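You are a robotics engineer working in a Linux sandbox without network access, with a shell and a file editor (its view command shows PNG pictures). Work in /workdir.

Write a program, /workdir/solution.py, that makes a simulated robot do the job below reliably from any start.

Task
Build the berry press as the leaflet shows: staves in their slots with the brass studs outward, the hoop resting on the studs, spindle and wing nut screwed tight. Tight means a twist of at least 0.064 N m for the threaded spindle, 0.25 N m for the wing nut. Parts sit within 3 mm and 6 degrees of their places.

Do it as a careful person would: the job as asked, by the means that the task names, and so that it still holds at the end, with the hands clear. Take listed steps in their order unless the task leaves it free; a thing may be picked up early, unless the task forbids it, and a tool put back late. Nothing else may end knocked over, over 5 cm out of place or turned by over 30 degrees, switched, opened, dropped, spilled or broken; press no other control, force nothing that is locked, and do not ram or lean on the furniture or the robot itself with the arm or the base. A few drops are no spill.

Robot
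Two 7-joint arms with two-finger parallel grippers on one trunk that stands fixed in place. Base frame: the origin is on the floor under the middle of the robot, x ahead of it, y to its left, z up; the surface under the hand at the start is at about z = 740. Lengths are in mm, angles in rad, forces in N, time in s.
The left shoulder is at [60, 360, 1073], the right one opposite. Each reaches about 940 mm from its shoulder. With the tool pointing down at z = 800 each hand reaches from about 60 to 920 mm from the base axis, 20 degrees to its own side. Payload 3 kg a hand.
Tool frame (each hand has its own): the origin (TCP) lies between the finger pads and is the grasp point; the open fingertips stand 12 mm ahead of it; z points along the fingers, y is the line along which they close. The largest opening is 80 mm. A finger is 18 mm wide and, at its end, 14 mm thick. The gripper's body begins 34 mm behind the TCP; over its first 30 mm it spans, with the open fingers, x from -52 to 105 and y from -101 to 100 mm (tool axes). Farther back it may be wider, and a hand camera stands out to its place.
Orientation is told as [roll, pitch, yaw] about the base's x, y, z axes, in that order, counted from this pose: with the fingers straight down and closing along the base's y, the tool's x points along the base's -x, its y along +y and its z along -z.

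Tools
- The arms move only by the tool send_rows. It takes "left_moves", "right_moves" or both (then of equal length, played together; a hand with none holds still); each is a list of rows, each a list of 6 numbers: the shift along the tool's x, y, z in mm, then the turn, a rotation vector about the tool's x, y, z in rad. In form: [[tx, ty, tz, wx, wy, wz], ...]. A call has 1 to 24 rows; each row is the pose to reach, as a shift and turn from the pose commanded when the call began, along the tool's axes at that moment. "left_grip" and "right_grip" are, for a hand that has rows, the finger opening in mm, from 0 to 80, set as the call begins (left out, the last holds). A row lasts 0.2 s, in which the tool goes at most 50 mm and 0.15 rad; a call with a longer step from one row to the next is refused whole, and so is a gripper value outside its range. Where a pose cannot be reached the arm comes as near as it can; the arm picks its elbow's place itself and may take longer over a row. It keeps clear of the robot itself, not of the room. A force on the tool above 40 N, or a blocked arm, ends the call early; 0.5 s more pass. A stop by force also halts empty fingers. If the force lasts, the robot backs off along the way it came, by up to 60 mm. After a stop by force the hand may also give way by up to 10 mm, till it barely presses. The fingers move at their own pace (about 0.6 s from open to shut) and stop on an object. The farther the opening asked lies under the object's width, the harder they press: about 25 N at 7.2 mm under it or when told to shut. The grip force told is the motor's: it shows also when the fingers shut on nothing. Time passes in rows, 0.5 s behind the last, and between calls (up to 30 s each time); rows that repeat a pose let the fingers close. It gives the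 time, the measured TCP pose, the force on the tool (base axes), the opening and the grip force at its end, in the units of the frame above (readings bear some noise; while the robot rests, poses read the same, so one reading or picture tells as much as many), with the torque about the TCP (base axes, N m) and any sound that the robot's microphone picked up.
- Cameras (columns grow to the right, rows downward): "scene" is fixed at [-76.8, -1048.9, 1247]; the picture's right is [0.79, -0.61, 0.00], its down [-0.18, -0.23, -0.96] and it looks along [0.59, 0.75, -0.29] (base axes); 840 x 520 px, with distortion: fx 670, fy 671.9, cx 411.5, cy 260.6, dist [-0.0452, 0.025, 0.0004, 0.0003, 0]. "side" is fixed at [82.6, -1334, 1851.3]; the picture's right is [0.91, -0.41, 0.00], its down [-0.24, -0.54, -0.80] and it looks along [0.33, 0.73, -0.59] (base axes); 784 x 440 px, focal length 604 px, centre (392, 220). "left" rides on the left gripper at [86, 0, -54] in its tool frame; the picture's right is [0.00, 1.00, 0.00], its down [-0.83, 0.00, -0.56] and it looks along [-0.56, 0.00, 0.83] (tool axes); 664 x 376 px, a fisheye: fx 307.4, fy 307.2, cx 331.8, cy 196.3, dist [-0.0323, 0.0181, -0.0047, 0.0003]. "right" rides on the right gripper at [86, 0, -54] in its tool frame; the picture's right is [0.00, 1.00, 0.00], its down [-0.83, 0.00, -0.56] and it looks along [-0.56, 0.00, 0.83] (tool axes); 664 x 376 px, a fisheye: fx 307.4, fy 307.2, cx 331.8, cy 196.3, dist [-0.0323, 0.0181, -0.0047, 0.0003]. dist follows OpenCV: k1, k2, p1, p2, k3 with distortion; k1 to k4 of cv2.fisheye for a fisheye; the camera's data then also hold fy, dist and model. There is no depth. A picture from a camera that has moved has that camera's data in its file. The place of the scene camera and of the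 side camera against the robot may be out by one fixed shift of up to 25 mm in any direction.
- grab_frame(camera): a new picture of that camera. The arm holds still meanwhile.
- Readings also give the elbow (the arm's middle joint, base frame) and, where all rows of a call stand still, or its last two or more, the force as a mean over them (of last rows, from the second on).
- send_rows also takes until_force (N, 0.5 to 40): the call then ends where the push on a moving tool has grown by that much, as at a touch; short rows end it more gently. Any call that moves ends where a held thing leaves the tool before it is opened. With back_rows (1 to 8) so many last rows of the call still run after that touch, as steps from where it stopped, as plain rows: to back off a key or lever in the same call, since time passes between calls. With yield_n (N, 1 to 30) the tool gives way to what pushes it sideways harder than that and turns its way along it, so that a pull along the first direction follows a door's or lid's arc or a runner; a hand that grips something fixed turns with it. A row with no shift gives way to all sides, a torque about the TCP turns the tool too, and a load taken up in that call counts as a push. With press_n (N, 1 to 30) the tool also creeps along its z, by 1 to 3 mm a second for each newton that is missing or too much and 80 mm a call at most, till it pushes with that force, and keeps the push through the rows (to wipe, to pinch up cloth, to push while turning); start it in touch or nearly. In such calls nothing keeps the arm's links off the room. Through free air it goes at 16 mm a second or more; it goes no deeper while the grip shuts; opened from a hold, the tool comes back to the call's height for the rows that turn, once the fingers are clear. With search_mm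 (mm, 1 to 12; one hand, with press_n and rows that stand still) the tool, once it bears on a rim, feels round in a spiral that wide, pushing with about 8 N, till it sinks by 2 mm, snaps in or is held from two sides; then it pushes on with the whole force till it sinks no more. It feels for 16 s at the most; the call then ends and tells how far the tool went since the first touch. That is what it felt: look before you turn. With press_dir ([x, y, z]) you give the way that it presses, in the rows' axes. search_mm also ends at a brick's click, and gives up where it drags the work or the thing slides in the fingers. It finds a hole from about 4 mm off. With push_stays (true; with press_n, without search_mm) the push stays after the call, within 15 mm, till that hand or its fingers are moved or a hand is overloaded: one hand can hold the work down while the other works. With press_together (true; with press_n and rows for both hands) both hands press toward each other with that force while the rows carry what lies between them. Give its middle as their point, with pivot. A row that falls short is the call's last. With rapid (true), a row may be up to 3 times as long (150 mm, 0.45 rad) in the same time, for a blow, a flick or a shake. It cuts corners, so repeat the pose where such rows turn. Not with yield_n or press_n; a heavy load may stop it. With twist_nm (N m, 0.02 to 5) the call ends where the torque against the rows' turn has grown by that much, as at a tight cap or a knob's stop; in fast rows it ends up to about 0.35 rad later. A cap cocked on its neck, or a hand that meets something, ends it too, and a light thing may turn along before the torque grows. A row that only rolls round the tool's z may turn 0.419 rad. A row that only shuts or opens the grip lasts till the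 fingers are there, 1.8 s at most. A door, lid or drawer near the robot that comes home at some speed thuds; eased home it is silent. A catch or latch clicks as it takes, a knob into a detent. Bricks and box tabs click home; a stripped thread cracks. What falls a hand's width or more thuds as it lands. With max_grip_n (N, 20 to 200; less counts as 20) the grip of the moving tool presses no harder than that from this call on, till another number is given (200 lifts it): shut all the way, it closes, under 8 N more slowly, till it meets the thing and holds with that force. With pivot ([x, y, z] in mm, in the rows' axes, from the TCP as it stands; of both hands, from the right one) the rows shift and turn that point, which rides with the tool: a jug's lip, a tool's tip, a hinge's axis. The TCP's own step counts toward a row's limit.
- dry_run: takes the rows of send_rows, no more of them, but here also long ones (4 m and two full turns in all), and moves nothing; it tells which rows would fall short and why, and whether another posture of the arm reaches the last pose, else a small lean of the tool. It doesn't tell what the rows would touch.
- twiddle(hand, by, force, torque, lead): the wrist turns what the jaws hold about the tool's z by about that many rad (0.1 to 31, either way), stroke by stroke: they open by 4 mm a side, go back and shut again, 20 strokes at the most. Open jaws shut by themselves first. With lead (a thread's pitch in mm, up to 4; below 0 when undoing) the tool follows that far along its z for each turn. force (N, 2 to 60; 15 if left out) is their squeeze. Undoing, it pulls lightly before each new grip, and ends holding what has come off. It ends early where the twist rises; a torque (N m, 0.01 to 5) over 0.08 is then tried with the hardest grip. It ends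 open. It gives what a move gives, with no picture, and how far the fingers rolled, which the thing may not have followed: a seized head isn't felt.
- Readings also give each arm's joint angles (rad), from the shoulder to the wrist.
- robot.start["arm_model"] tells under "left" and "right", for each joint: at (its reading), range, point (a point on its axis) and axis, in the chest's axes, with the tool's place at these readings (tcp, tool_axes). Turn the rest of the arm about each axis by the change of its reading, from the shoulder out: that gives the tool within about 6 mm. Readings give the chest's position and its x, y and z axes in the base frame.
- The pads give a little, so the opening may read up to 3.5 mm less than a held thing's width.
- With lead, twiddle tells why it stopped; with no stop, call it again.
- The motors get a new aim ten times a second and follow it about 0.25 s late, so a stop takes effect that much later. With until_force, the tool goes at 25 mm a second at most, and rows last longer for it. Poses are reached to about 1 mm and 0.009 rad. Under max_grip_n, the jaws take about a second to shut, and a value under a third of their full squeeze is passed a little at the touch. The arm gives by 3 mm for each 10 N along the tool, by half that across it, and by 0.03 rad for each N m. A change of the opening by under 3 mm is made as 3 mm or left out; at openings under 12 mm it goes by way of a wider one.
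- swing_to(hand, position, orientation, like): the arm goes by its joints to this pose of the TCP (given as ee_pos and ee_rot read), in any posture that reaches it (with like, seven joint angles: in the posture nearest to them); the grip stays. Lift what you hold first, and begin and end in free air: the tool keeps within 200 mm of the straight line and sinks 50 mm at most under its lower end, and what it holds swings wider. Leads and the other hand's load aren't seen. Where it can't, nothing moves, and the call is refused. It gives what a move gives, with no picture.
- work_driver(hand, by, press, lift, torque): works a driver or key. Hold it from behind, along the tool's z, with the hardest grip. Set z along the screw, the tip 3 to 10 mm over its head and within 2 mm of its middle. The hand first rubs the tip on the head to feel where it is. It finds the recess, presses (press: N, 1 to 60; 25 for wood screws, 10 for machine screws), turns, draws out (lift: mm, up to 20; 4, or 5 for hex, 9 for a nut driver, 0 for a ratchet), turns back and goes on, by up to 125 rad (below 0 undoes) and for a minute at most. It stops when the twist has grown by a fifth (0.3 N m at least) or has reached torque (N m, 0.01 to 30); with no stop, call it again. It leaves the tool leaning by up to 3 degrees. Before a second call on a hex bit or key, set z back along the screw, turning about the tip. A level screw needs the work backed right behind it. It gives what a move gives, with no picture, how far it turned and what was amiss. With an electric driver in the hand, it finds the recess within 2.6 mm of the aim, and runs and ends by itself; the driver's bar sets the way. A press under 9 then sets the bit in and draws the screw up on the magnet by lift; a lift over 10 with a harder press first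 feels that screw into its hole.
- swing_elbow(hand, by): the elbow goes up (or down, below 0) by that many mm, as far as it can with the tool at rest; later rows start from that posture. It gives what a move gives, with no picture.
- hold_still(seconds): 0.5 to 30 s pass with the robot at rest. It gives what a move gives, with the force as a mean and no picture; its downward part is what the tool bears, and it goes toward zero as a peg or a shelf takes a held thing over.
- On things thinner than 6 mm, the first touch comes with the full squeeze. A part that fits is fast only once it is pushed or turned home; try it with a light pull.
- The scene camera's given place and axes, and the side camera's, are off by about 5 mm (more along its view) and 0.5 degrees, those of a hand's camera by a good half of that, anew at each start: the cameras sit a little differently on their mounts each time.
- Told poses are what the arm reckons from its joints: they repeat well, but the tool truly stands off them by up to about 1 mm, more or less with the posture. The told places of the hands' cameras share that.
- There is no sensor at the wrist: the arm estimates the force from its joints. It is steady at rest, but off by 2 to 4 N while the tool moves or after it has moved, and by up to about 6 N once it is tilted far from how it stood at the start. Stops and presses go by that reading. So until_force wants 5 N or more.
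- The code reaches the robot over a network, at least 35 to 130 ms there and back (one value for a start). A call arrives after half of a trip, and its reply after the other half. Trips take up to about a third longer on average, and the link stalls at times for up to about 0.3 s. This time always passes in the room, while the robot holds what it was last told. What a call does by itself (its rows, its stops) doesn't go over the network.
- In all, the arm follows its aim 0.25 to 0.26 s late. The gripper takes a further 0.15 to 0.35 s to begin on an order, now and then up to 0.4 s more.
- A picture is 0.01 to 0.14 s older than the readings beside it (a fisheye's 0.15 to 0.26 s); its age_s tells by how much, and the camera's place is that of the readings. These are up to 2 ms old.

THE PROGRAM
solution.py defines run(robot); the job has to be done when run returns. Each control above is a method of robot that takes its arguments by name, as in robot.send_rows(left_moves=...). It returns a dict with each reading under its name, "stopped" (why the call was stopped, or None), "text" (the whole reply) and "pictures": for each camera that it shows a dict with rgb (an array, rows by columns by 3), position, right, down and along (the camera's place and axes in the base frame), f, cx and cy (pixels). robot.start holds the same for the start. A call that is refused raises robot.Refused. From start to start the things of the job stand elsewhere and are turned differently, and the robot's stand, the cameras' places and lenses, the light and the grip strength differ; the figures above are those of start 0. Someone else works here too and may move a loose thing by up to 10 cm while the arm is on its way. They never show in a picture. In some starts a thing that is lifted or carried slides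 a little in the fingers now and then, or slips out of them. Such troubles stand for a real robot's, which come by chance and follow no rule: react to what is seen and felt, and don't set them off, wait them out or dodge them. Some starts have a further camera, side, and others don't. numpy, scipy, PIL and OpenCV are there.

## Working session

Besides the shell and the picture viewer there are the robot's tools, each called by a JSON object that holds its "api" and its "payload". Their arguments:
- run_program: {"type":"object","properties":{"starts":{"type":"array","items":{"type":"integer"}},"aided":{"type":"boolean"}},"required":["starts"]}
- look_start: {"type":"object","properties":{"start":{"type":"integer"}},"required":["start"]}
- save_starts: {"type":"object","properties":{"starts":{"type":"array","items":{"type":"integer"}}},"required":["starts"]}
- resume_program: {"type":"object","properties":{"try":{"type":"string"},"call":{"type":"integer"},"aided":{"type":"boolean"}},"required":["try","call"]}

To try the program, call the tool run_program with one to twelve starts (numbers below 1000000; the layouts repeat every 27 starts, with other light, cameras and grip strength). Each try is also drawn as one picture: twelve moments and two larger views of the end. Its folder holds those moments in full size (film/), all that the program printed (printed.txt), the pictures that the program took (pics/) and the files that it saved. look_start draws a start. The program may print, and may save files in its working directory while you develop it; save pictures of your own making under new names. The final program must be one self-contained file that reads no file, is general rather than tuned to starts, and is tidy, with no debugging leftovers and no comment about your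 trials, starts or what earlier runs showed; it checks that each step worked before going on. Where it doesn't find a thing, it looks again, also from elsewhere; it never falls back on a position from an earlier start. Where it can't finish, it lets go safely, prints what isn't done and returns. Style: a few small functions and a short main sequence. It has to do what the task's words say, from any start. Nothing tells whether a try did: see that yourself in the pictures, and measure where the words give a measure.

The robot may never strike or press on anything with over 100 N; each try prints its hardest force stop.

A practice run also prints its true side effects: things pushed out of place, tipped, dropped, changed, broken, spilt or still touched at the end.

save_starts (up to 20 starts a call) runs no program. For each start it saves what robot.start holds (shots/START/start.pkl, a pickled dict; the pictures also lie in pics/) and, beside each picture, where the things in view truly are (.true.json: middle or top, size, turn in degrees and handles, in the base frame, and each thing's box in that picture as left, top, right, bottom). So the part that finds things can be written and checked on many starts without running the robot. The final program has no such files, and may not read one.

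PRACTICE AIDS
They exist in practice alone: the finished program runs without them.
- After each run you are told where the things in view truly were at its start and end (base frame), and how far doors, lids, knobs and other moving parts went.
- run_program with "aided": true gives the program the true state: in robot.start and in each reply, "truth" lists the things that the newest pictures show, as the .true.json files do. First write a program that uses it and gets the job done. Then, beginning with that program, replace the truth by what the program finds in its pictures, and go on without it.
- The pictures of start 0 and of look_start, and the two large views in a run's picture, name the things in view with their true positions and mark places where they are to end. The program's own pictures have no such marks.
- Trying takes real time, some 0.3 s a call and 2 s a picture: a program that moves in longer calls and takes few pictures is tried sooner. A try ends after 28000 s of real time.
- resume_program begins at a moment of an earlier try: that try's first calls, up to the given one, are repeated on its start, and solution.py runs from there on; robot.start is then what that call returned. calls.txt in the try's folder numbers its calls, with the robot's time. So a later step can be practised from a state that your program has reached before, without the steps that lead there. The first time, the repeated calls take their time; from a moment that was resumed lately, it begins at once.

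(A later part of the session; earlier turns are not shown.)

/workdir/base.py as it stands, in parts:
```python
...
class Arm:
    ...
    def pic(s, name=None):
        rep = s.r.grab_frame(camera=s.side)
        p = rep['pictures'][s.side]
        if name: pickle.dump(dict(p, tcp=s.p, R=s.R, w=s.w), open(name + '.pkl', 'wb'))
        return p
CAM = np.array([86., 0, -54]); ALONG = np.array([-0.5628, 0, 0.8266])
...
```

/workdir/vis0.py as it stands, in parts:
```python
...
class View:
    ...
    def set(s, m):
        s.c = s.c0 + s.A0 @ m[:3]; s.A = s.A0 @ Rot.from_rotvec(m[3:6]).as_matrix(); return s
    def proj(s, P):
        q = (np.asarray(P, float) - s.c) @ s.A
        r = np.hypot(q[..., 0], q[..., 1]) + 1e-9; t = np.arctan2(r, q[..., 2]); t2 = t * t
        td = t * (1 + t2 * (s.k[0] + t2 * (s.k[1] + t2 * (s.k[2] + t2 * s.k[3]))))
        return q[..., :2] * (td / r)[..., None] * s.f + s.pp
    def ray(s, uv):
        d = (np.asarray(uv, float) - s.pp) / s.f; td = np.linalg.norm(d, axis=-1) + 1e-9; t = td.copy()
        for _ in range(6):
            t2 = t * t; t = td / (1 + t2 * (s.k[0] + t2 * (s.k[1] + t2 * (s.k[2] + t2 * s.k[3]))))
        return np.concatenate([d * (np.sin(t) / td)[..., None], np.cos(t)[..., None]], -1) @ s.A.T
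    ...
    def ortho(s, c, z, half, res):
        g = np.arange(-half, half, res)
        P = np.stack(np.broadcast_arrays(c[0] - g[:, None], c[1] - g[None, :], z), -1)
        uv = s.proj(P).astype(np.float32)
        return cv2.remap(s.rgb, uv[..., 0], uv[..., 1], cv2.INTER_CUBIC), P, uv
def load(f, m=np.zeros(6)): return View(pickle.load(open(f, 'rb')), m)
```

```bash
cd /workdir; cat > cal0.py <<'E'
from vis0 import *
import sys
np.set_printoptions(precision=4, suppress=True, linewidth=150)
RM=np.array([[0,1,0],[-0.8266,0,-0.5628],[-0.5628,0,0.8266]]).T
def matches(V,c,z=745):
    sift=cv2.SIFT_create(4000,contrastThreshold=0.008)
    F=[]
    for v in V:
        im,P,uv=v.ortho(c,z,300,0.7)
        m=((uv[...,0]>60)&(uv[...,0]<604)&(uv[...,1]>4)&(uv[...,1]<265)).astype(np.uint8)
        k,d=sift.detectAndCompute(cv2.cvtColor(im,cv2.COLOR_RGB2GRAY),m)
        pt=np.array([a.pt for a in k])-0.25
        W=np.c_[c[0]+300-pt[:,1]*.7,c[1]+300-pt[:,0]*.7,np.full(len(pt),z)]
        F.append((W,v.proj(W),d))
    M=[]
    for i in range(len(V)):
        for j in range(i):
            for a,b in cv2.BFMatcher().knnMatch(F[i][2],F[j][2],k=2):
                if a.distance<0.75*b.distance and np.linalg.norm(F[i][0][a.queryIdx]-F[j][0][a.trainIdx])<12:
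                    M.append((i,j,*F[i][1][a.queryIdx],*F[j][1][a.trainIdx]))
    return np.array(M)
def calib(V,M,free=False):
    def tri(m):
        for n,v in enumerate(V):
            v.set(m)
            if free: v.c=v.c+m[6+3*n:9+3*n]
        C=np.zeros((2,len(M),3)); D=C.copy()
        for n,v in enumerate(V):
            for s in (0,1):
                k=M[:,s]==n; C[s,k]=v.c; D[s,k]=v.ray(M[k,2+2*s:4+2*s])
        return C,D
    def res(m):
        C,D=tri(m)
        # plane transfer on the nearer of two planes
        out=[]
        for z in (740,750):
            P=C+D*((z-C[...,2])/D[...,2])[...,None]; out.append((P[0]-P[1])[:,:2])
        k=np.linalg.norm(out[0],axis=1)<np.linalg.norm(out[1],axis=1)
        e=np.where(k[:,None],out[0],out[1])
        return np.r_[e.ravel(), m[:3]/10, m[3:6]/0.02, m[6:]/3]
    n=6+(3*len(V) if free else 0)
    r=least_squares(res,np.zeros(n),loss='cauchy',f_scale=0.5,x_scale=[1,1,1,.003,.003,.003]+[1]*(n-6))
    print(r.x[:6],np.median(abs(res(np.zeros(n)))),np.median(abs(r.fun)),np.sqrt(np.diag(np.linalg.inv(r.jac.T@r.jac)))[:6]*0.4)
    if free: print(np.round(r.x[6:].reshape(-1,3).T,2))
    return r.x[:6]
if __name__=='__main__':
    D='runs/005_start27/'
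    fs=sorted(glob.glob(D+'*.pkl'))
    print(np.round(np.array([(v.c-v.pic['tcp']-v.pic['R']@CAM) for v in map(load,fs)]).T,1))
    out=[]
    for sub,c in ((fs[:16],[700,-300]),(fs[24:36],[700,230])):
        V=[load(f) for f in sub]; M=matches(V,c); print(len(M))
        out.append(calib(V,M)); calib(V,M,True)
        for v in V: v.c0=v.pic['tcp']+v.pic['R']@CAM
        calib(V,M)
    np.save('m27.npy',out)
E
python3 cal0.py
```

```text
[[ 1.2  0.9  0.9  1.2  1.4  1.2  1.2  1.1  0.8  1.   0.9  1.   0.8  1.1  0.8  0.9  1.1  0.9  0.9  0.7  0.8  0.9  1.   0.4 -0.8 -0.7 -0.8 -0.4 -0.3
  -0.3 -0.5 -0.8 -0.6 -0.8 -0.8 -0.7]
 [-0.6 -0.2 -0.2 -0.6 -0.4 -0.5 -0.7 -0.7 -0.4 -0.4 -0.4 -0.5 -0.3 -0.6 -0.4 -0.4 -0.5 -0.3 -0.2 -0.4 -0.5 -0.5 -0.8 -0.3 -0.1 -0.1  0.   0.1  0.3
  -0.7  0.   0.1 -0.1 -0.2  0.1 -0.1]
 [ 0.4  0.1  0.4  0.1  0.   0.1  0.2  0.2  0.   0.4  0.3 -0.   0.3 -0.3 -0.3  0.1 -0.  -0.  -0.3  0.1 -0.1 -0.   0.3 -0.2  0.6  0.4  0.5  0.4  0.8
   0.7  0.7  0.8  0.5  0.5  0.4  0.8]]
3572
[ 6.2265 -0.2988 10.5765 -0.005   0.0024 -0.0001] 1.6264199888364317 0.7862548468256136 [0.0706 0.0485 0.0568 0.0002 0.0002 0.0001]
[  0.2812 -30.0465 272.1926   0.3255  -0.0368   0.0002] 1.6060254493455375 0.0007958796616662767 [0.4828 0.8508 1.3448 0.0108 0.011  0.008 ]
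[[  -0.31   -0.03   -0.53    1.46   -0.39    0.3     0.06    0.27  -11.64   -5.98    3.46  -30.23  -80.22  -44.54  -52.44 -247.79]
 [   0.12   -0.73    0.11   -0.16   -0.65    0.11    0.11    0.54    8.13  -88.64   28.77  150.64  149.3    26.94  -90.28  -56.62]
 [ -62.13  -61.96  -62.8   -62.25  -61.59  -62.69  -63.17  -61.82  -61.89   81.72  109.06  109.6    10.78   10.92    0.03   -7.67]]
[ 5.9725 -0.4886 10.0549 -0.0053  0.0026  0.0011] 1.6182794549921908 0.8211364559488459 [0.0712 0.0508 0.0585 0.0002 0.0002 0.0001]
2016
[ 2.1942  1.291   2.5689  0.0042 -0.0026  0.0032] 0.7560988996211222 0.6271214687312181 [0.1324 0.1151 0.1722 0.0003 0.0004 0.0005]
[  0.1188 -40.1051 287.3052   0.3464  -0.0005  -0.0014] 0.7435167927651491 0.0007592607433366538 [0.5108 0.8617 1.3587 0.0108 0.0058 0.0076]
[[   0.07    0.01   -0.02   -0.11    0.03   -0.61    0.7     0.08   43.47 -135.29  -13.4    64.02]
 [  -0.39    0.21   -0.33   -0.46    1.78   -0.49    0.4    -0.02   20.59   18.08   19.4   -20.86]
 [ -44.5   -44.86  -45.    -44.62  -44.94  -44.61  -44.96  -44.74   37.71   56.33    0.08   17.14]]
[ 2.2084  1.5468  1.8419  0.0043 -0.0029  0.0055] 0.7739121343664976 0.6585032244475997 [0.138  0.1077 0.1729 0.0003 0.0004 0.0005]
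```

```bash
cd /workdir; cat > eng0.py <<'E'
from vis0 import *
from scipy.ndimage import map_coordinates
np.set_printoptions(precision=3, suppress=True, linewidth=170)
def circle(r,z,n=None):
    n=n or int(np.clip(r*2.5,28,140)); a=np.arange(n)*2*np.pi/n
    return np.c_[r*np.cos(a),r*np.sin(a),np.full(n,z),-np.sin(a),np.cos(a),0*a]
def line(a,b,n):
    a,b=np.array(a,float),np.array(b,float); t=(np.arange(n)+1.)/(n+1); t=0.08+0.84*t
    return np.c_[a+t[:,None]*(b-a),np.tile((b-a)/np.linalg.norm(b-a),(n,1))]
def loop(pts,n):
    return np.vstack([line(a,b,n) for a,b in zip(pts,pts[1:]+pts[:1])])
def flank(r,z0,z1,eye,n=8):
    d=np.hypot(*eye[:2]); a=np.arctan2(eye[1],eye[0]); b=np.arccos(min(1,r/d))
    return np.vstack([line([r*np.cos(a+s*b),r*np.sin(a+s*b),z0],[r*np.cos(a+s*b),r*np.sin(a+s*b),z1],n) for s in (1,-1)])
def rz(a): return Rot.from_euler('z',a).as_matrix()
def turn(E,R,p=0): return np.c_[E[:,:3]@R.T+p,E[:,3:]@R.T]
def tube(r0,r1,z0,z1,m=0.25):
    return lambda X:(lambda r:(r>r0+m*(r0>0)-1e-6)&(r<r1-m)&(X[...,2]>z0+m)&(X[...,2]<z1-m))(np.hypot(X[...,0],X[...,1]))
def box(lo,hi,m=0.25):
    return lambda X:((X>np.array(lo)+m)&(X<np.array(hi)-m)).all(-1)
STEP=np.r_[np.arange(0.6,12,0.8),np.arange(12,130,2.)]
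def seen(E,eye,solids):
    d=eye-E[:,:3]; d/=np.linalg.norm(d,axis=1)[:,None]
    X=E[:,None,:3]+d[:,None]*STEP[:,None]
    return ~np.any([s(X).any(1) for s in solids],0)
def prep(v):
    if not hasattr(v,'img'):
        v.img=cv2.GaussianBlur(np.sqrt(v.rgb.astype(np.float32)+4)*16,(0,0),0.7)
def edges(v,E,K):
    prep(v)
    uv=v.proj(E[:,:3]); t=v.proj(E[:,:3]+E[:,3:]*.1)-uv; t/=np.linalg.norm(t,axis=1)[:,None]+1e-12
    n=np.c_[-t[:,1],t[:,0]]; s=np.arange(-K-1,K+1.01,0.25)
    pr=0
    for b in (-1.5,0,1.5):
        G=(uv[:,None]+n[:,None]*s[:,None]+b*t[:,None]).astype(np.float32)
        pr=pr+cv2.remap(v.img,G[...,0],G[...,1],cv2.INTER_CUBIC)/3
    g=np.linalg.norm(pr[:,4:]-pr[:,:-4],axis=2); s=s[2:-2]
    pk=(g[:,1:-1]>=g[:,:-2])&(g[:,1:-1]>g[:,2:])
    sc=np.where(pk,np.minimum(g[:,1:-1],12)*np.exp(-.5*(s[1:-1]/(0.7*K))**2),0)
    i=sc.argmax(1)+1; j=np.arange(len(i)); a,b,c=g[j,i-1],g[j,i],g[j,i+1]
    off=s[i]+0.25*np.clip(0.5*(a-c)/(a-2*b+c-1e-9),-1,1)
    ok=(sc.max(1)>0)&(b>2.5)&(uv[:,0]>30)&(uv[:,0]<634)&(uv[:,1]>4)&(uv[:,1]<371)&(np.hypot(uv[:,0]-332,uv[:,1]-188)<325)
    return uv+n*off[:,None],n,ok*np.clip(b/10,0,1)
def fingers(v):
    # mask test for finger pixels in tool frame
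    w=v.pic.get('w',80)/2; R=v.pic['R']; p=v.pic['tcp']
    def f(X):
        q=(X-p)@R; y=abs(q[...,1])-w
        return ((abs(q[...,0])<12)&(y>-2)&(y<18+np.clip(-q[...,2],0,12))&(q[...,2]<14))|((q[...,2]<-32)&(q[...,0]<36))
    return f
def fitall(V,models,x0,free,mount=None,Ks=(6,4,3,2,1.5,1.5),prior=None,verbose=True):
    """models: list of f(x,eye)->(E world, visible mask); x0 dict"""
    x=dict(x0); m=np.zeros(6) if mount is None else np.array(mount,float)
    def un(a):
        y=dict(x); y.update(zip(free,a))
        if 'm0' in y:
            for v in V: v.set(np.array([y['m%d'%i] for i in range(6)])*[1,1,1,.003,.003,.003])
        return y
    for K in Ks:
        un([x[k] for k in free]); obs=[]
        for v in V:
            for md in models:
                E,vis=md(x,v.c,True)
                d=v.c-E[:,:3]; X=E[:,None,:3]+d[:,None]*np.linspace(0.01,.9,80)[:,None]
                vis=vis&~fingers(v)(X).any(1)
                q,n,w=edges(v,E,K); w=w*vis; k=w>0
                if k.sum()>3: obs.append((v,md,k,q[k],n[k],w[k]))
        def res(a):
            y=un(a)
            return np.concatenate([((v.proj(md(y,v.c,False)[0][k,:3])-q)*n).sum(1)*np.sqrt(w) for v,md,k,q,n,w in obs]+[[(y[k]-x0[k])*0.02 for k in free]])
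        r=least_squares(res,[x[k] for k in free],loss='cauchy',f_scale=K/4,max_nfev=8)
        x=un(r.x)
    if verbose:
        sd=np.sqrt(np.diag(np.linalg.inv(r.jac.T@r.jac)))*0.4
        print(' '.join('%s=%.2f(%.2f)'%(k,x[k],s) for k,s in zip(free,sd)),'med',np.median(abs(r.fun)).round(3),len(r.fun))
    return x
def overlay(v,models,x,sc=3,half=110,size=None):
    Es=[]
    for md in models:
        E,vis=md(x,v.c,True); Es.append(E[vis])
    uv=v.proj(np.vstack(Es)[:,:3]); c=(uv.min(0)+uv.max(0))/2; half=max((uv.max(0)-uv.min(0)).max()/2+12,25)
    S=size or 480; sc=S/2/half
    M=np.array([[-sc,0,S/2+sc*c[0]],[0,-sc,S/2+sc*c[1]]])
    im=cv2.warpAffine(v.rgb[:,:,::-1],M,(S,S),flags=cv2.INTER_CUBIC)
    im=np.clip(im.astype(float)*min(2,230/np.percentile(im,98)),0,255).astype(np.uint8)
    for p in uv@M[:,:2].T+M[:,2]: cv2.circle(im,(int(p[0]*16),int(p[1]*16)),14,(0,255,0),-1,cv2.LINE_AA,4)
    return im
def sheet(ims,out,n=3):
    ims=list(ims)
    while len(ims)%n: ims.append(ims[0]*0)
    cv2.imwrite(out,np.vstack([np.hstack(ims[i:i+n]) for i in range(0,len(ims),n)]))
def placed(local,pre):
    def md(x,eye,vis):
        R=Rot.from_euler('xyz',[x.get(pre+'rx',0),x.get(pre+'ry',0),x.get(pre+'a',0)],degrees=True).as_matrix(); p=np.array([x[pre+'x'],x[pre+'y'],x[pre+'z']])
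        e=R.T@(eye-p); E,sol=local(x,e)
        return turn(E,R,p),(seen(E,e,sol) if vis else None)
    return md
E
cat > meas1.py <<'E'
from eng0 import *
D='runs/005_start27/'; fs=sorted(glob.glob(D+'*.pkl')); mR,mL=np.load('m27.npy')
def pan(x,e):
    E=[circle(x['R'],x['H']),circle(x['Ri'],x['H']),circle(x['Ro'],x['h']),circle(x['ri'],x['h']),circle(x['rh'],x['fl'])]
    a,b,w=x['s0'],x['s1'],x['sw']/2
    for k in range(10):
        E.append(turn(loop([[a,-w,x['h']],[b,-w,x['h']],[b,w,x['h']],[a,w,x['h']]],4),rz(np.radians(18+36*k))))
    return np.vstack(E),[tube(x['Ri'],x['R'],20,x['H']),tube(x['ri'],x['Ro'],20,x['h'])]
def plate(x,e):
    return np.vstack([circle(x['pR'],x['ph']),circle(x['pR'],0),circle(x['pr'],30),circle(x['pi'],30),flank(x['pr'],x['ph'],30,e),flank(x['pR'],0,x['ph'],e)]),[tube(x['pi'],x['pR'],0,x['ph']),tube(x['pi'],x['pr'],0,30)]
def strainer(x,e):
    return np.vstack([circle(x['tR'],x['th']),circle(x['tr'],22),circle(x['ti'],22),flank(x['tr'],x['th'],22,e)]),[tube(x['ti'],x['tR'],0,x['th']),tube(x['ti'],x['tr'],0,22)]
def spacer(x,e):
    return np.vstack([circle(x['dR'],16),circle(x['dR'],0),circle(x['di'],16),flank(x['dR'],0,16,e)]),[tube(x['di'],x['dR'],0,16)]
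x0=dict(Px=842,Py=-42,Pz=740,Pa=0,R=86,H=54,Ri=83,Ro=62,ri=44,h=52,rh=6,fl=38,s0=47,s1=58,sw=26,
  px=640,py=-201,pz=750,pR=44.5,ph=14,pr=12,pi=6.5,tx=835,ty=-232,tz=750,tR=40.5,th=2,tr=10,ti=6.5,dx=837,dy=-335,dz=750,dR=23,di=6.5)
for i in range(6): x0['m%d'%i]=mR[i]/(1 if i<3 else .003)
V=[load(f,mR) for f in fs[:24]]
ms=[placed(pan,'P'),placed(plate,'p'),placed(strainer,'t'),placed(spacer,'d')]
if __name__=='__main__':
    x=fitall(V,ms,x0,['m%d'%i for i in range(6)]+'Px Py Pa px py tx ty dx dy Ri Ro ri h rh fl s0 s1 sw pR ph pr pi tR th tr ti dR di'.split())
    pickle.dump(x,open('x1.pkl','wb'))
    sheet([overlay(V[22],ms[:1],x,size=600),overlay(V[23],ms[:1],x,size=600),overlay(V[9],ms[1:2],x,size=600),overlay(V[14],ms[1:2],x,size=600),overlay(V[20],ms[2:3],x,size=600),overlay(V[18],ms[3:4],x,size=600)],'v/a.png')
E
time python3 meas1.py
```

```text
Traceback (most recent call last):
  File "/workdir/meas1.py", line 21, in <module>
    x=fitall(V,ms,x0,['m%d'%i for i in range(6)]+'Px Py Pa px py tx ty dx dy Ri Ro ri h rh fl s0 s1 sw pR ph pr pi tR th tr ti dR di'.split())
  File "/workdir/eng0.py", line 71, in fitall
    r=least_squares(res,[x[k] for k in free],loss='cauchy',f_scale=K/4,max_nfev=8)
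  File "/workdir/eng0.py", line 70, in res
    return np.concatenate([((v.proj(md(y,v.c,False)[0][k,:3])-q)*n).sum(1)*np.sqrt(w) for v,md,k,q,n,w in obs]+[[(y[k]-x0[k])*0.02 for k in free]])
                                    ~~~~~~~~~~~~~~~~~~^^^^^^
IndexError: boolean index did not match indexed array along axis 0; size of axis is 720 but size of corresponding boolean axis is 718

real	0m3.471s
user	0m3.536s
sys	0m0.164s
```

View /workdir/v/a.png

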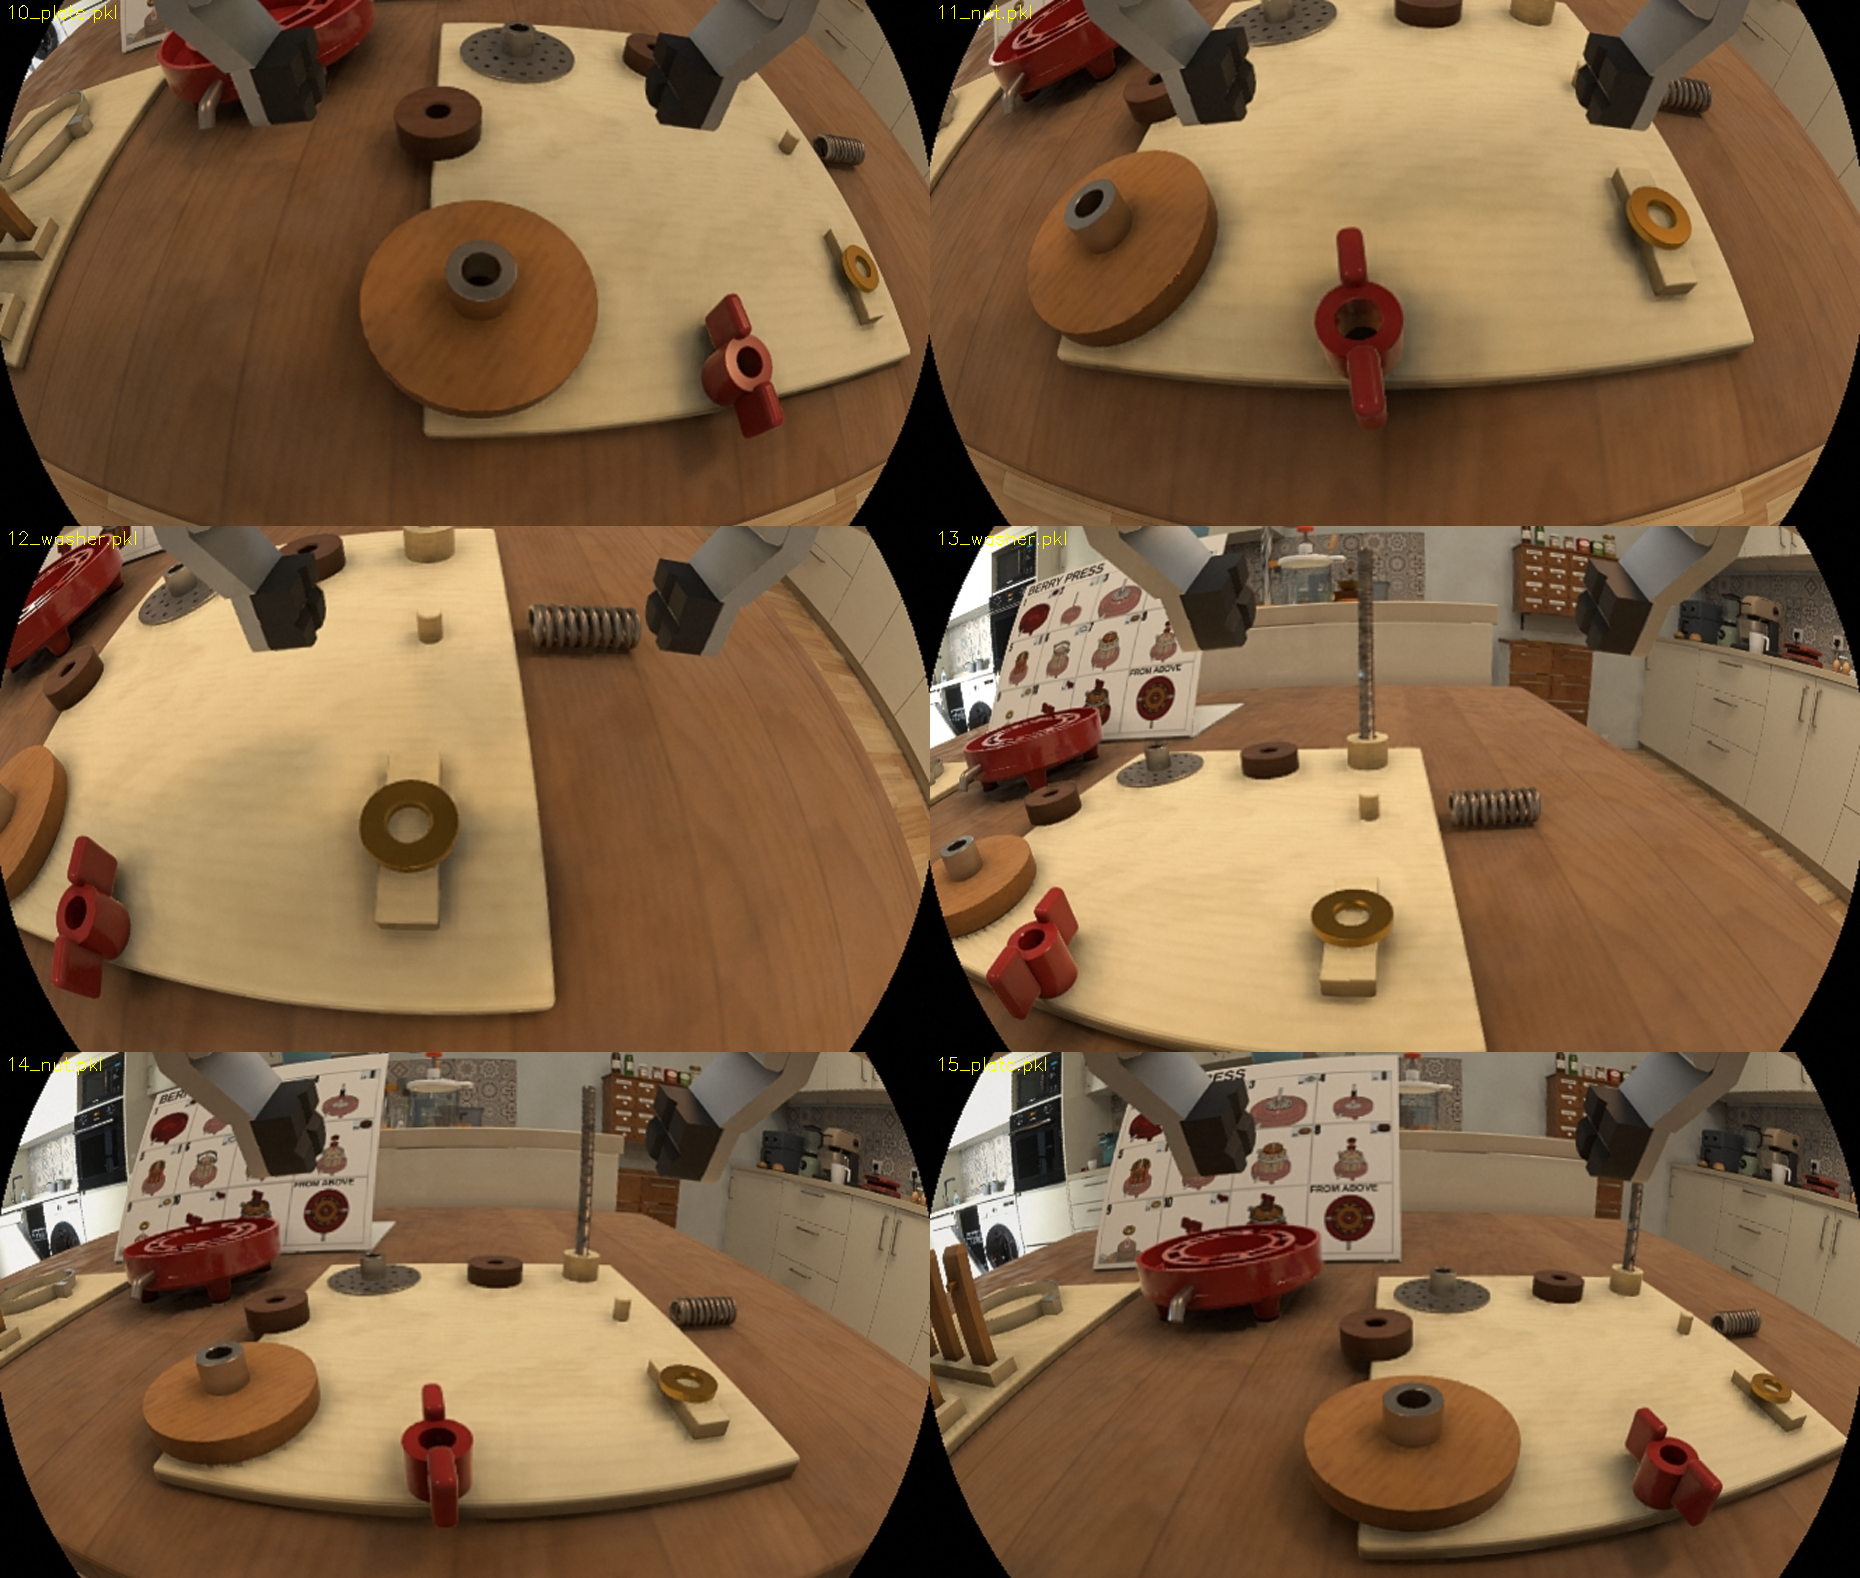

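```bash
cd /workdir; sed -i 's/n=n or int(np.clip(r\*2.5,28,140))/n=n or (30 if r<17.3 else 60 if r<33 else 120)/' eng0.py; time python3 meas1.py
```

```text
m0=6.12(0.03) m1=-0.35(0.03) m2=10.17(0.02) m3=-1.95(0.03) m4=1.12(0.03) m5=-0.30(0.02) Px=842.31(0.04) Py=-41.29(0.04) Pa=-0.17(0.06) px=640.88(0.02) py=-201.01(0.02) tx=836.30(0.03) ty=-231.88(0.02) dx=838.03(0.03) dy=-334.82(0.03) Ri=79.96(0.06) Ro=63.60(0.05) ri=46.87(0.04) h=52.06(0.03) rh=10.36(0.10) fl=33.95(0.10) s0=46.33(0.07) s1=56.70(0.08) sw=25.72(0.11) pR=44.24(0.01) ph=13.88(0.03) pr=11.86(0.03) pi=6.30(0.03) tR=40.51(0.02) th=2.37(0.03) tr=10.93(0.03) ti=6.33(0.04) dR=22.56(0.02) di=6.16(0.05) med 0.406 17381
real	1m14.347s
user	1m20.737s
sys	0m0.268s
```

View /workdir/v/a.png

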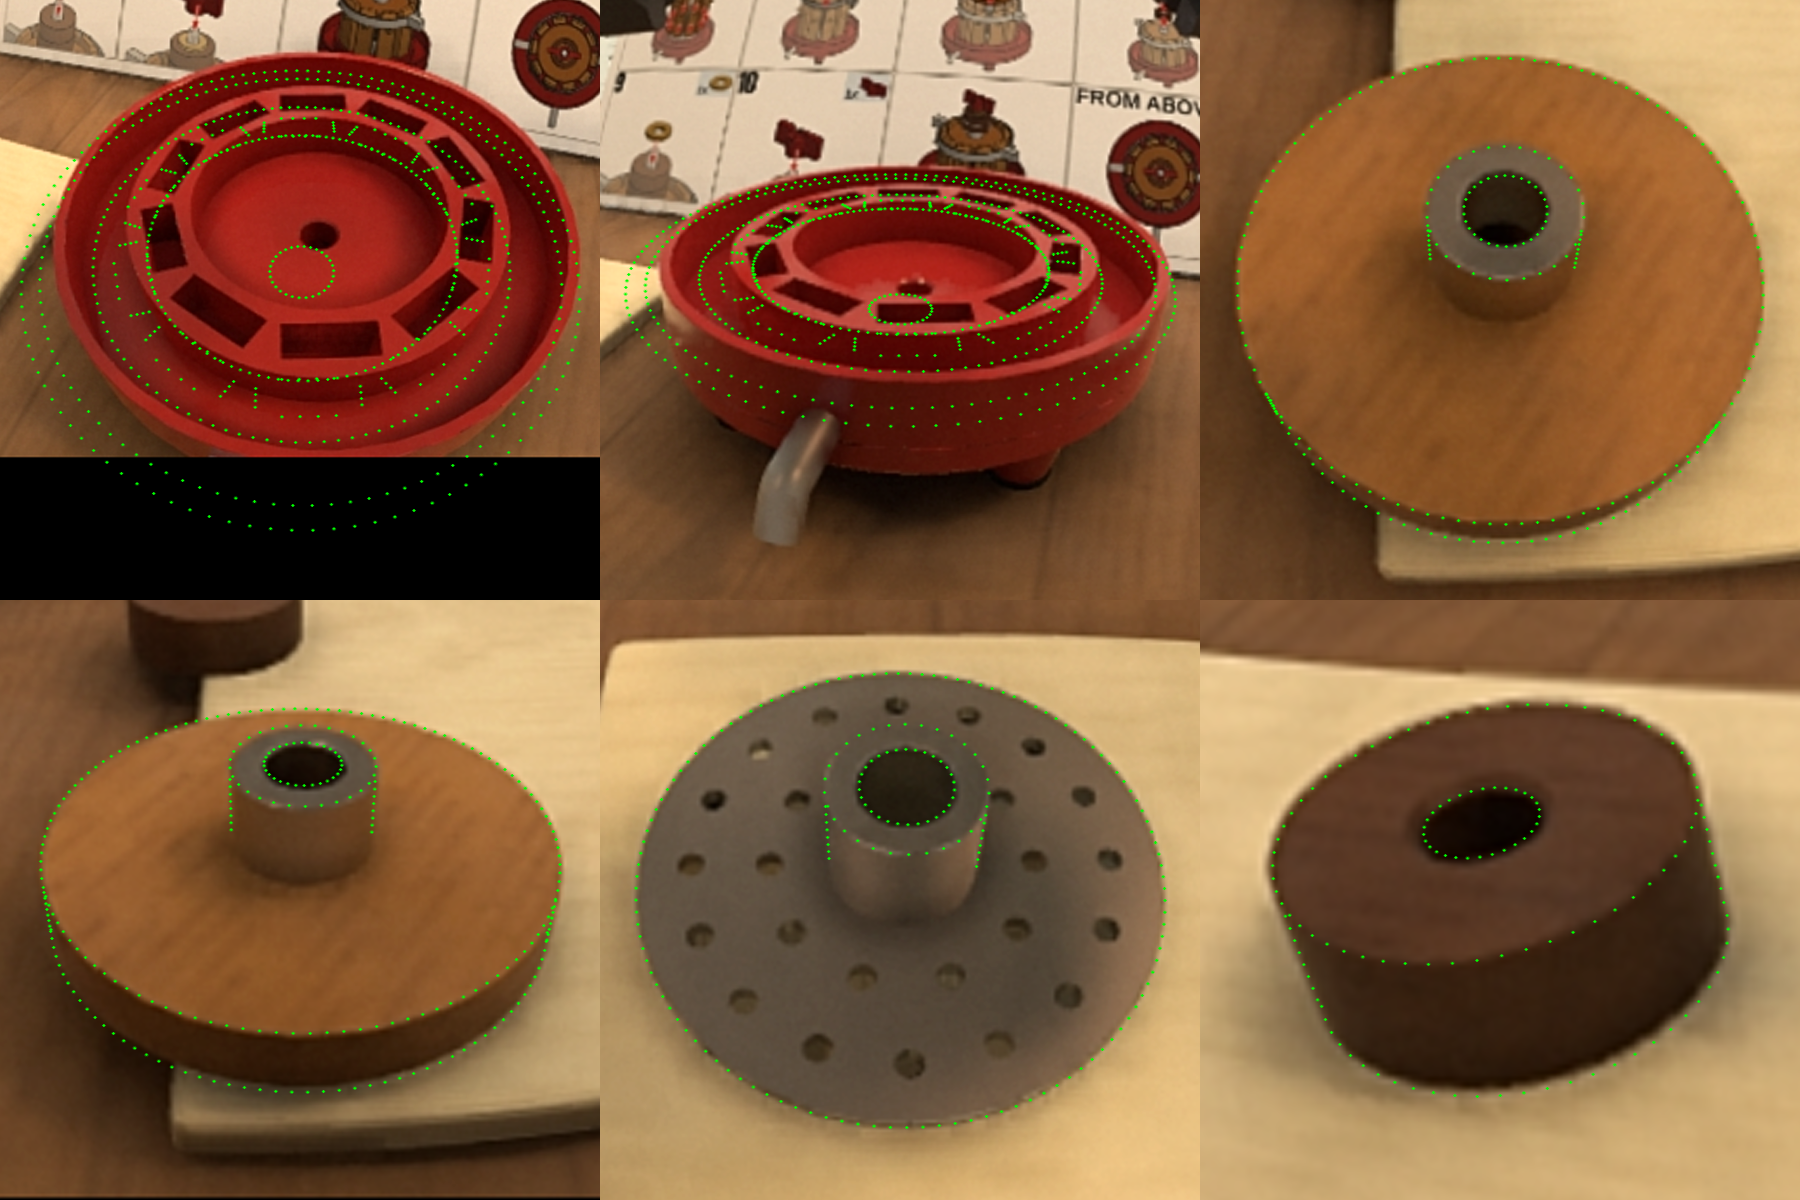

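```bash
cd /workdir; cat > meas2.py <<'E'
from meas1 import *
x=pickle.load(open('x1.pkl','rb'))
m=np.array([x['m%d'%i] for i in range(6)])*[1,1,1,.003,.003,.003]
for v in V: v.set(m)
x.update(Px=858,Ri=83,Ro=62,ri=44,h=52,rh=6,fl=38,s0=47,s1=58,sw=26)
x=fitall([V[i] for i in (9,14,15,20,21,22,23)],ms[:1],x,'Px Py Pa R H Ri Ro ri h rh fl s0 s1 sw'.split())
def nut(x,e):
    E=[circle(x['nr'],x['nh']),circle(x['ni'],x['nh']),circle(x['nr'],0),flank(x['nr'],0,x['nh'],e)]
    S=[tube(x['ni'],x['nr'],0,x['nh'])]
    a,b,t,z0,z1=x['na0'],x['nb'],x['nt']/2,x['nz0'],x['nz1']
    for s in (1,-1):
        for y in (t,-t): E.append(loop([[s*a,y,z0],[s*b,y,z0],[s*b,y,z1],[s*a,y,z1]],6))
        for p in ([s*b,z0],[s*b,z1],[s*a,z1]): E.append(line([p[0],-t,p[1]],[p[0],t,p[1]],2))
        S.append(box([min(s*a,s*b),-t,z0],[max(s*a,s*b),t,z1]))
    return np.vstack(E),S
def washer(x,e):
    return np.vstack([circle(x['wR'],0),circle(x['wR'],-x['wh']),circle(x['wi'],0)]),[tube(x['wi'],x['wR'],-x['wh'],0)]
def spindle(x,e):
    return np.vstack([circle(x['sr']-1,x['sh']),flank(x['sr'],25,x['sh'],e,30)]),[tube(0,x['sr'],0,x['sh'])]
def socket(x,e):
    return np.vstack([circle(x['kr'],x['kh']),circle(x['kr'],0),circle(x['ki'],x['kh']),flank(x['kr'],0,x['kh'],e)]),[tube(0,x['kr'],0,x['kh']),tube(0,6,0,180)]
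def uvw(v,p): return np.array([663.5-p[0]/1.4,375.5-p[1]/1.4])
def tri(obs):
    A=0;b=0
    for v,p in obs:
        d=v.ray(uvw(v,p)); M=np.eye(3)-np.outer(d,d); A=A+M; b=b+M@v.c
    return np.linalg.solve(A,b)
n=tri([(V[10],(1359-930,317)),(V[13],(437,1438-1052)),(V[9],(750,362))]); print(n)
w=tri([(V[11],(408,822-526)),(V[12],(1352-930,913-526)),(V[10],(1659-930,214))]); print(w)
s=tri([(V[17],(416,709-526)),(V[15],(849,54))]); print(s)
k=tri([(V[18],(1357-930,866-526)),(V[15],(803,328))]); print(k)
x.update(nx=n[0],ny=n[1],nz=750,na=4,nr=12,ni=6,nh=n[2]-750,na0=11,nb=30,nt=6,nz0=8,nz1=27,wx=w[0],wy=w[1],wz=w[2],wR=15,wi=6.5,wh=3,
 sx=k[0],sy=k[1],sz=750,srx=0,sry=0,sr=6,sh=s[2]-750,kx=k[0],ky=k[1],kz=750,kr=16,kh=k[2]-750,ki=7)
N,W,S,K=placed(nut,'n'),placed(washer,'w'),placed(spindle,'s'),placed(socket,'k')
x=fitall([V[i] for i in (9,10,11,12,13,14)],[N],x,'nx ny na nr ni nh na0 nb nt nz0 nz1'.split(),Ks=(8,6,4,3,2,2))
x=fitall([V[i] for i in (9,10,11,12,13,14)],[W],x,'wx wy wz wR wi wh'.split())
x=fitall([V[i] for i in (12,13,15,16,17,18)],[S,K],x,'sx sy srx sry sr sh kx ky kr kh ki'.split())
pickle.dump(x,open('x2.pkl','wb'))
sheet([overlay(V[22],ms[:1],x,size=500),overlay(V[10],[N],x,size=500),overlay(V[11],[N],x,size=500),overlay(V[14],[N],x,size=500),overlay(V[12],[W],x,size=500),overlay(V[16],[S,K],x,size=500)],'v/a.png')
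E
time python3 meas2.py
```

```text
Px=858.63(0.04) Py=-42.10(0.02) Pa=0.07(0.05) R=85.45(0.04) H=53.79(0.03) Ri=81.54(0.04) Ro=62.10(0.04) ri=46.49(0.04) h=52.27(0.03) rh=5.94(0.07) fl=33.19(0.09) s0=45.96(0.06) s1=55.99(0.06) sw=25.40(0.08) med 0.483 3521
[ 605.015 -302.54   770.367]
[ 650.287 -417.566  761.855]
[ 849.664 -411.341  917.16 ]
[ 849.689 -411.574  771.588]
nx=604.50(0.02) ny=-302.59(0.02) na=8.32(0.07) nr=11.66(0.03) ni=6.16(0.03) nh=19.95(0.03) na0=11.38(0.06) nb=27.13(0.05) nt=7.08(0.05) nz0=5.86(0.08) nz1=24.88(0.04) med 0.351 925
wx=649.47(0.05) wy=-417.79(0.04) wz=763.13(0.05) wR=14.66(0.04) wi=7.22(0.04) wh=4.03(0.10) med 0.271 453
sx=850.08(0.24) sy=-411.68(0.10) srx=0.00(0.05) sry=-0.48(0.14) sr=5.70(0.03) sh=168.13(0.05) kx=849.57(0.09) ky=-411.66(0.04) kr=15.79(0.04) kh=22.17(0.06) ki=7.24(0.07) med 0.311 919
real	0m13.381s
user	0m20.523s
sys	0m0.143s
```

View /workdir/v/a.png

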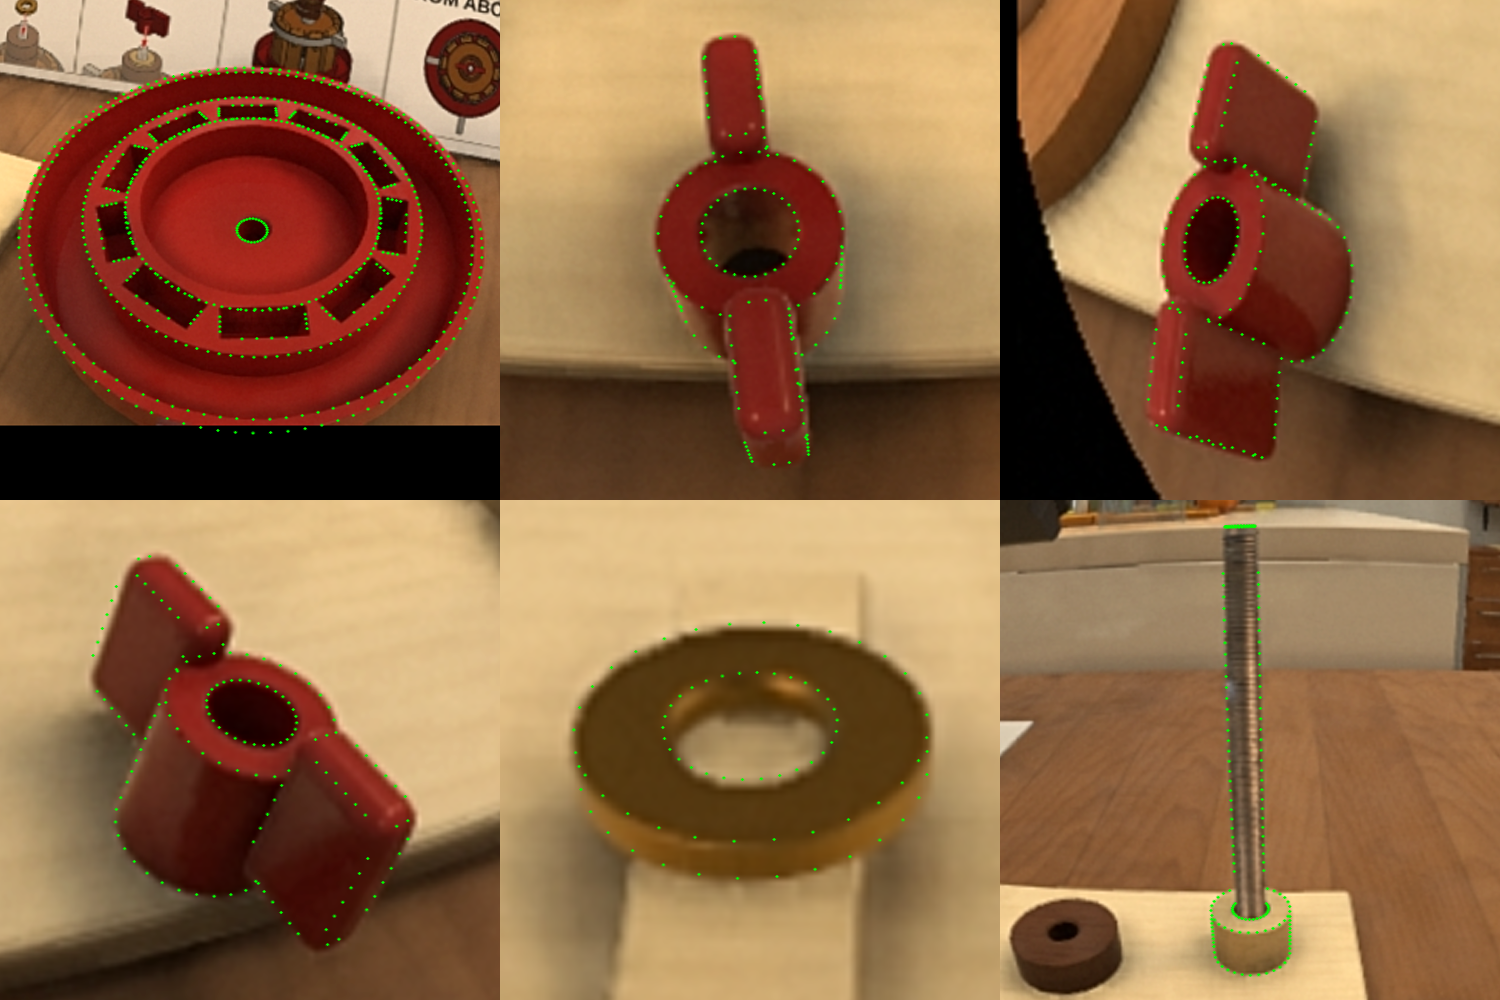

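```bash
cd /workdir; python3 - <<'E'
s=open('eng0.py').read()
s=s.replace("v.img=cv2.GaussianBlur(np.sqrt(v.rgb.astype(np.float32)+4)*16,(0,0),0.7)","v.img=cv2.GaussianBlur((v.rgb.astype(np.float32)/255)**2.2,(0,0),0.6)")
s=s.replace("g=np.linalg.norm(pr[:,4:]-pr[:,:-4],axis=2); s=s[2:-2]","g=np.linalg.norm((pr[:,4:]-pr[:,:-4])/np.sqrt(np.maximum(pr.mean(1,keepdims=True),0)+.003),axis=2)*110; s=s[2:-2]")
open('eng0.py','w').write(s)
E
cat > meas3.py <<'E'
from eng0 import *
src=open('meas2.py').read()
exec(open('meas1.py').read().split("if __name__")[0])
exec(src[src.index('def nut'):src.index('def uvw')])
x=pickle.load(open('x2.pkl','rb')); x.update(ri=42,s0=46,s1=57,sw=26)
N,W,S,K=placed(nut,'n'),placed(washer,'w'),placed(spindle,'s'),placed(socket,'k')
x=fitall([V[i] for i in (0,3,5,9,10,11,13,14,15,18,20,21,22,23)],ms,x,['m%d'%i for i in range(6)]+'Px Py Pa px py tx ty dx dy R H Ri Ro ri h rh fl s0 s1 sw pR ph pr pi tR th tr ti dR di'.split(),Ks=(4,3,2,1.5))
m=np.array([x['m%d'%i] for i in range(6)])*[1,1,1,.003,.003,.003]
for v in V: v.set(m)
x=fitall([V[i] for i in (22,)],ms[:1],x,'Px Py Pa H Ri Ro ri h rh fl s0 s1 sw'.split(),Ks=(3,2,1.5,1.5))
x=fitall([V[i] for i in (9,10,11,12,13,14)],[N],x,'nx ny na nr ni nh na0 nb nt nz0 nz1'.split(),Ks=(3,2,2))
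x=fitall([V[i] for i in (9,10,11,12,13,14)],[W],x,'wx wy wz wR wi wh'.split(),Ks=(3,2,2))
x=fitall([V[i] for i in (12,13,15,16,17,18)],[S,K],x,'sx sy srx sry sr sh kx ky kr kh ki'.split(),Ks=(3,2,2))
ims=[overlay(V[22],ms[:1],x,size=600)]
def stave(x,e):
    w,t,c,H=x['vw']/2,x['vt']/2,x['vc'],100
    E=[loop([[-t+c,-w,H],[t-c*x['vk'],-w,H],[t-c*x['vk'],w,H],[-t+c,w,H]],5),line([-t,-w,H-x['vd']],[-t,w,H-x['vd']],5)]
    for a in (t,-t):
        for b in (w,-w): E.append(line([a,b,14],[a,b,H-x['vd']],12))
    st=turn(circle(x['vs'],0),Rot.from_euler('y',90,degrees=True).as_matrix(),np.array([-t-x['vl'],0,x['vh']]))
    return np.vstack(E+[st]),[box([-t,-w,0],[t,w,H-x['vd']])]
def hoop(x,e):
    E=[circle(x['hR'],16),circle(x['hr'],16),circle(x['hR'],0)]; S=[tube(x['hr'],x['hR'],0,16)]
    t=x['ht']/2
    for s in (1,-1):
        E.append(loop([[-t,s*x['hR'],x['he']],[t,s*x['hR'],x['he']],[t,s*x['hb'],x['he']],[-t,s*x['hb'],x['he']]],5))
        E.append(loop([[-t,s*x['hR'],x['hf']],[t,s*x['hR'],x['hf']],[t,s*x['hb'],x['hf']],[-t,s*x['hb'],x['hf']]],5))
        S.append(box([-t,min(s*62,s*83),0],[t,max(s*62,s*83),16]))
    return np.vstack(E),S
VL=[load(f,mL) for f in fs[24:]]
y=dict(vw=25,vt=10,vc=2,vk=0,vd=5,vs=3,vl=8,vh=72,hx=793,hy=212,hz=750,ha=1,hR=62,hr=59,ht=12,hb=83,he=16,hf=0)
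for i in range(6): y['m%d'%i]=mL[i]/(1 if i<3 else .003)
M=[]
for j,(a,b) in enumerate([(605,313),(606,261),(607,209),(608,157),(609,105)]):
    y.update({f'{j}x':a+4,f'{j}y':b,f'{j}z':750,f'{j}a':1}); M.append(placed(stave,str(j)))
Hp=placed(hoop,'h')
y=fitall([VL[i] for i in (0,1,3,4,5,8,9,10,11)],M+[Hp],y,['m%d'%i for i in range(6)]+[f'{j}{c}' for j in range(5) for c in 'xy']+'vw vt vc vk vd vs vl vh hx hy ha hR hr ht hb he hf'.split(),Ks=(5,4,3,2,1.5))
pickle.dump((x,y),open('x3.pkl','wb'))
sheet(ims+[overlay(VL[8],M[2:3],y,size=600),overlay(VL[10],M[1:2],y,size=600),overlay(VL[11],M[:1],y,size=600),overlay(VL[9],[Hp],y,size=600),overlay(VL[11],[Hp],y,size=600)],'v/a.png')
E
time python3 meas3.py
```

```text
m0=6.53(0.04) m1=-0.54(0.03) m2=10.07(0.02) m3=-2.19(0.03) m4=1.33(0.03) m5=-0.74(0.03) Px=858.60(0.04) Py=-41.52(0.04) Pa=0.22(0.04) px=640.60(0.03) py=-200.67(0.03) tx=836.09(0.04) ty=-231.30(0.04) dx=838.22(0.04) dy=-334.22(0.04) R=85.64(0.03) H=53.89(0.03) Ri=81.77(0.03) Ro=61.84(0.03) ri=41.35(0.03) h=52.11(0.03) rh=6.32(0.07) fl=33.26(0.07) s0=45.51(0.05) s1=56.35(0.05) sw=26.02(0.07) pR=44.20(0.02) ph=14.01(0.04) pr=11.79(0.03) pi=6.79(0.04) tR=40.58(0.02) th=2.80(0.04) tr=10.96(0.03) ti=6.70(0.03) dR=22.85(0.02) di=7.41(0.07) med 0.311 10900
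Px=858.54(0.07) Py=-41.99(0.03) Pa=0.29(0.05) H=54.22(0.08) Ri=81.76(0.06) Ro=61.77(0.05) ri=41.45(0.04) h=52.62(0.08) rh=6.50(0.07) fl=33.51(0.14) s0=45.43(0.06) s1=56.29(0.07) sw=26.08(0.09) med 0.189 664
nx=604.30(0.03) ny=-302.21(0.02) na=8.28(0.07) nr=11.80(0.03) ni=6.38(0.03) nh=20.05(0.03) na0=11.38(0.07) nb=27.00(0.05) nt=7.24(0.05) nz0=5.64(0.07) nz1=25.00(0.05) med 0.402 908
wx=649.37(0.05) wy=-417.34(0.04) wz=763.32(0.05) wR=14.80(0.03) wi=7.16(0.04) wh=3.96(0.09) med 0.335 455
sx=850.27(0.19) sy=-411.14(0.08) srx=-0.03(0.04) sry=-0.53(0.11) sr=5.83(0.02) sh=168.11(0.05) kx=849.52(0.08) ky=-411.18(0.04) kr=15.87(0.04) kh=22.22(0.06) ki=7.54(0.06) med 0.282 931
m0=2.53(0.10) m1=1.60(0.08) m2=0.94(0.10) m3=1.15(0.10) m4=-0.87(0.12) m5=0.12(0.11) 0x=609.11(0.05) 0y=313.38(0.08) 1x=609.76(0.05) 1y=261.12(0.06) 2x=610.60(0.05) 2y=209.33(0.06) 3x=611.47(0.06) 3y=157.24(0.06) 4x=612.34(0.08) 4y=105.13(0.08) vw=24.94(0.05) vt=10.10(0.05) vc=3.90(0.05) vk=0.03(0.01) vd=3.77(0.07) vs=2.99(0.04) vl=8.06(0.05) vh=75.38(0.07) hx=793.30(0.05) hy=211.82(0.04) ha=0.96(0.07) hR=61.62(0.04) hr=59.89(0.05) ht=11.04(0.21) hb=81.94(0.56) he=14.49(0.28) hf=-1.81(0.26) med 0.427 5475
real	1m6.617s
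user	1m14.695s
sys	0m0.200s
```

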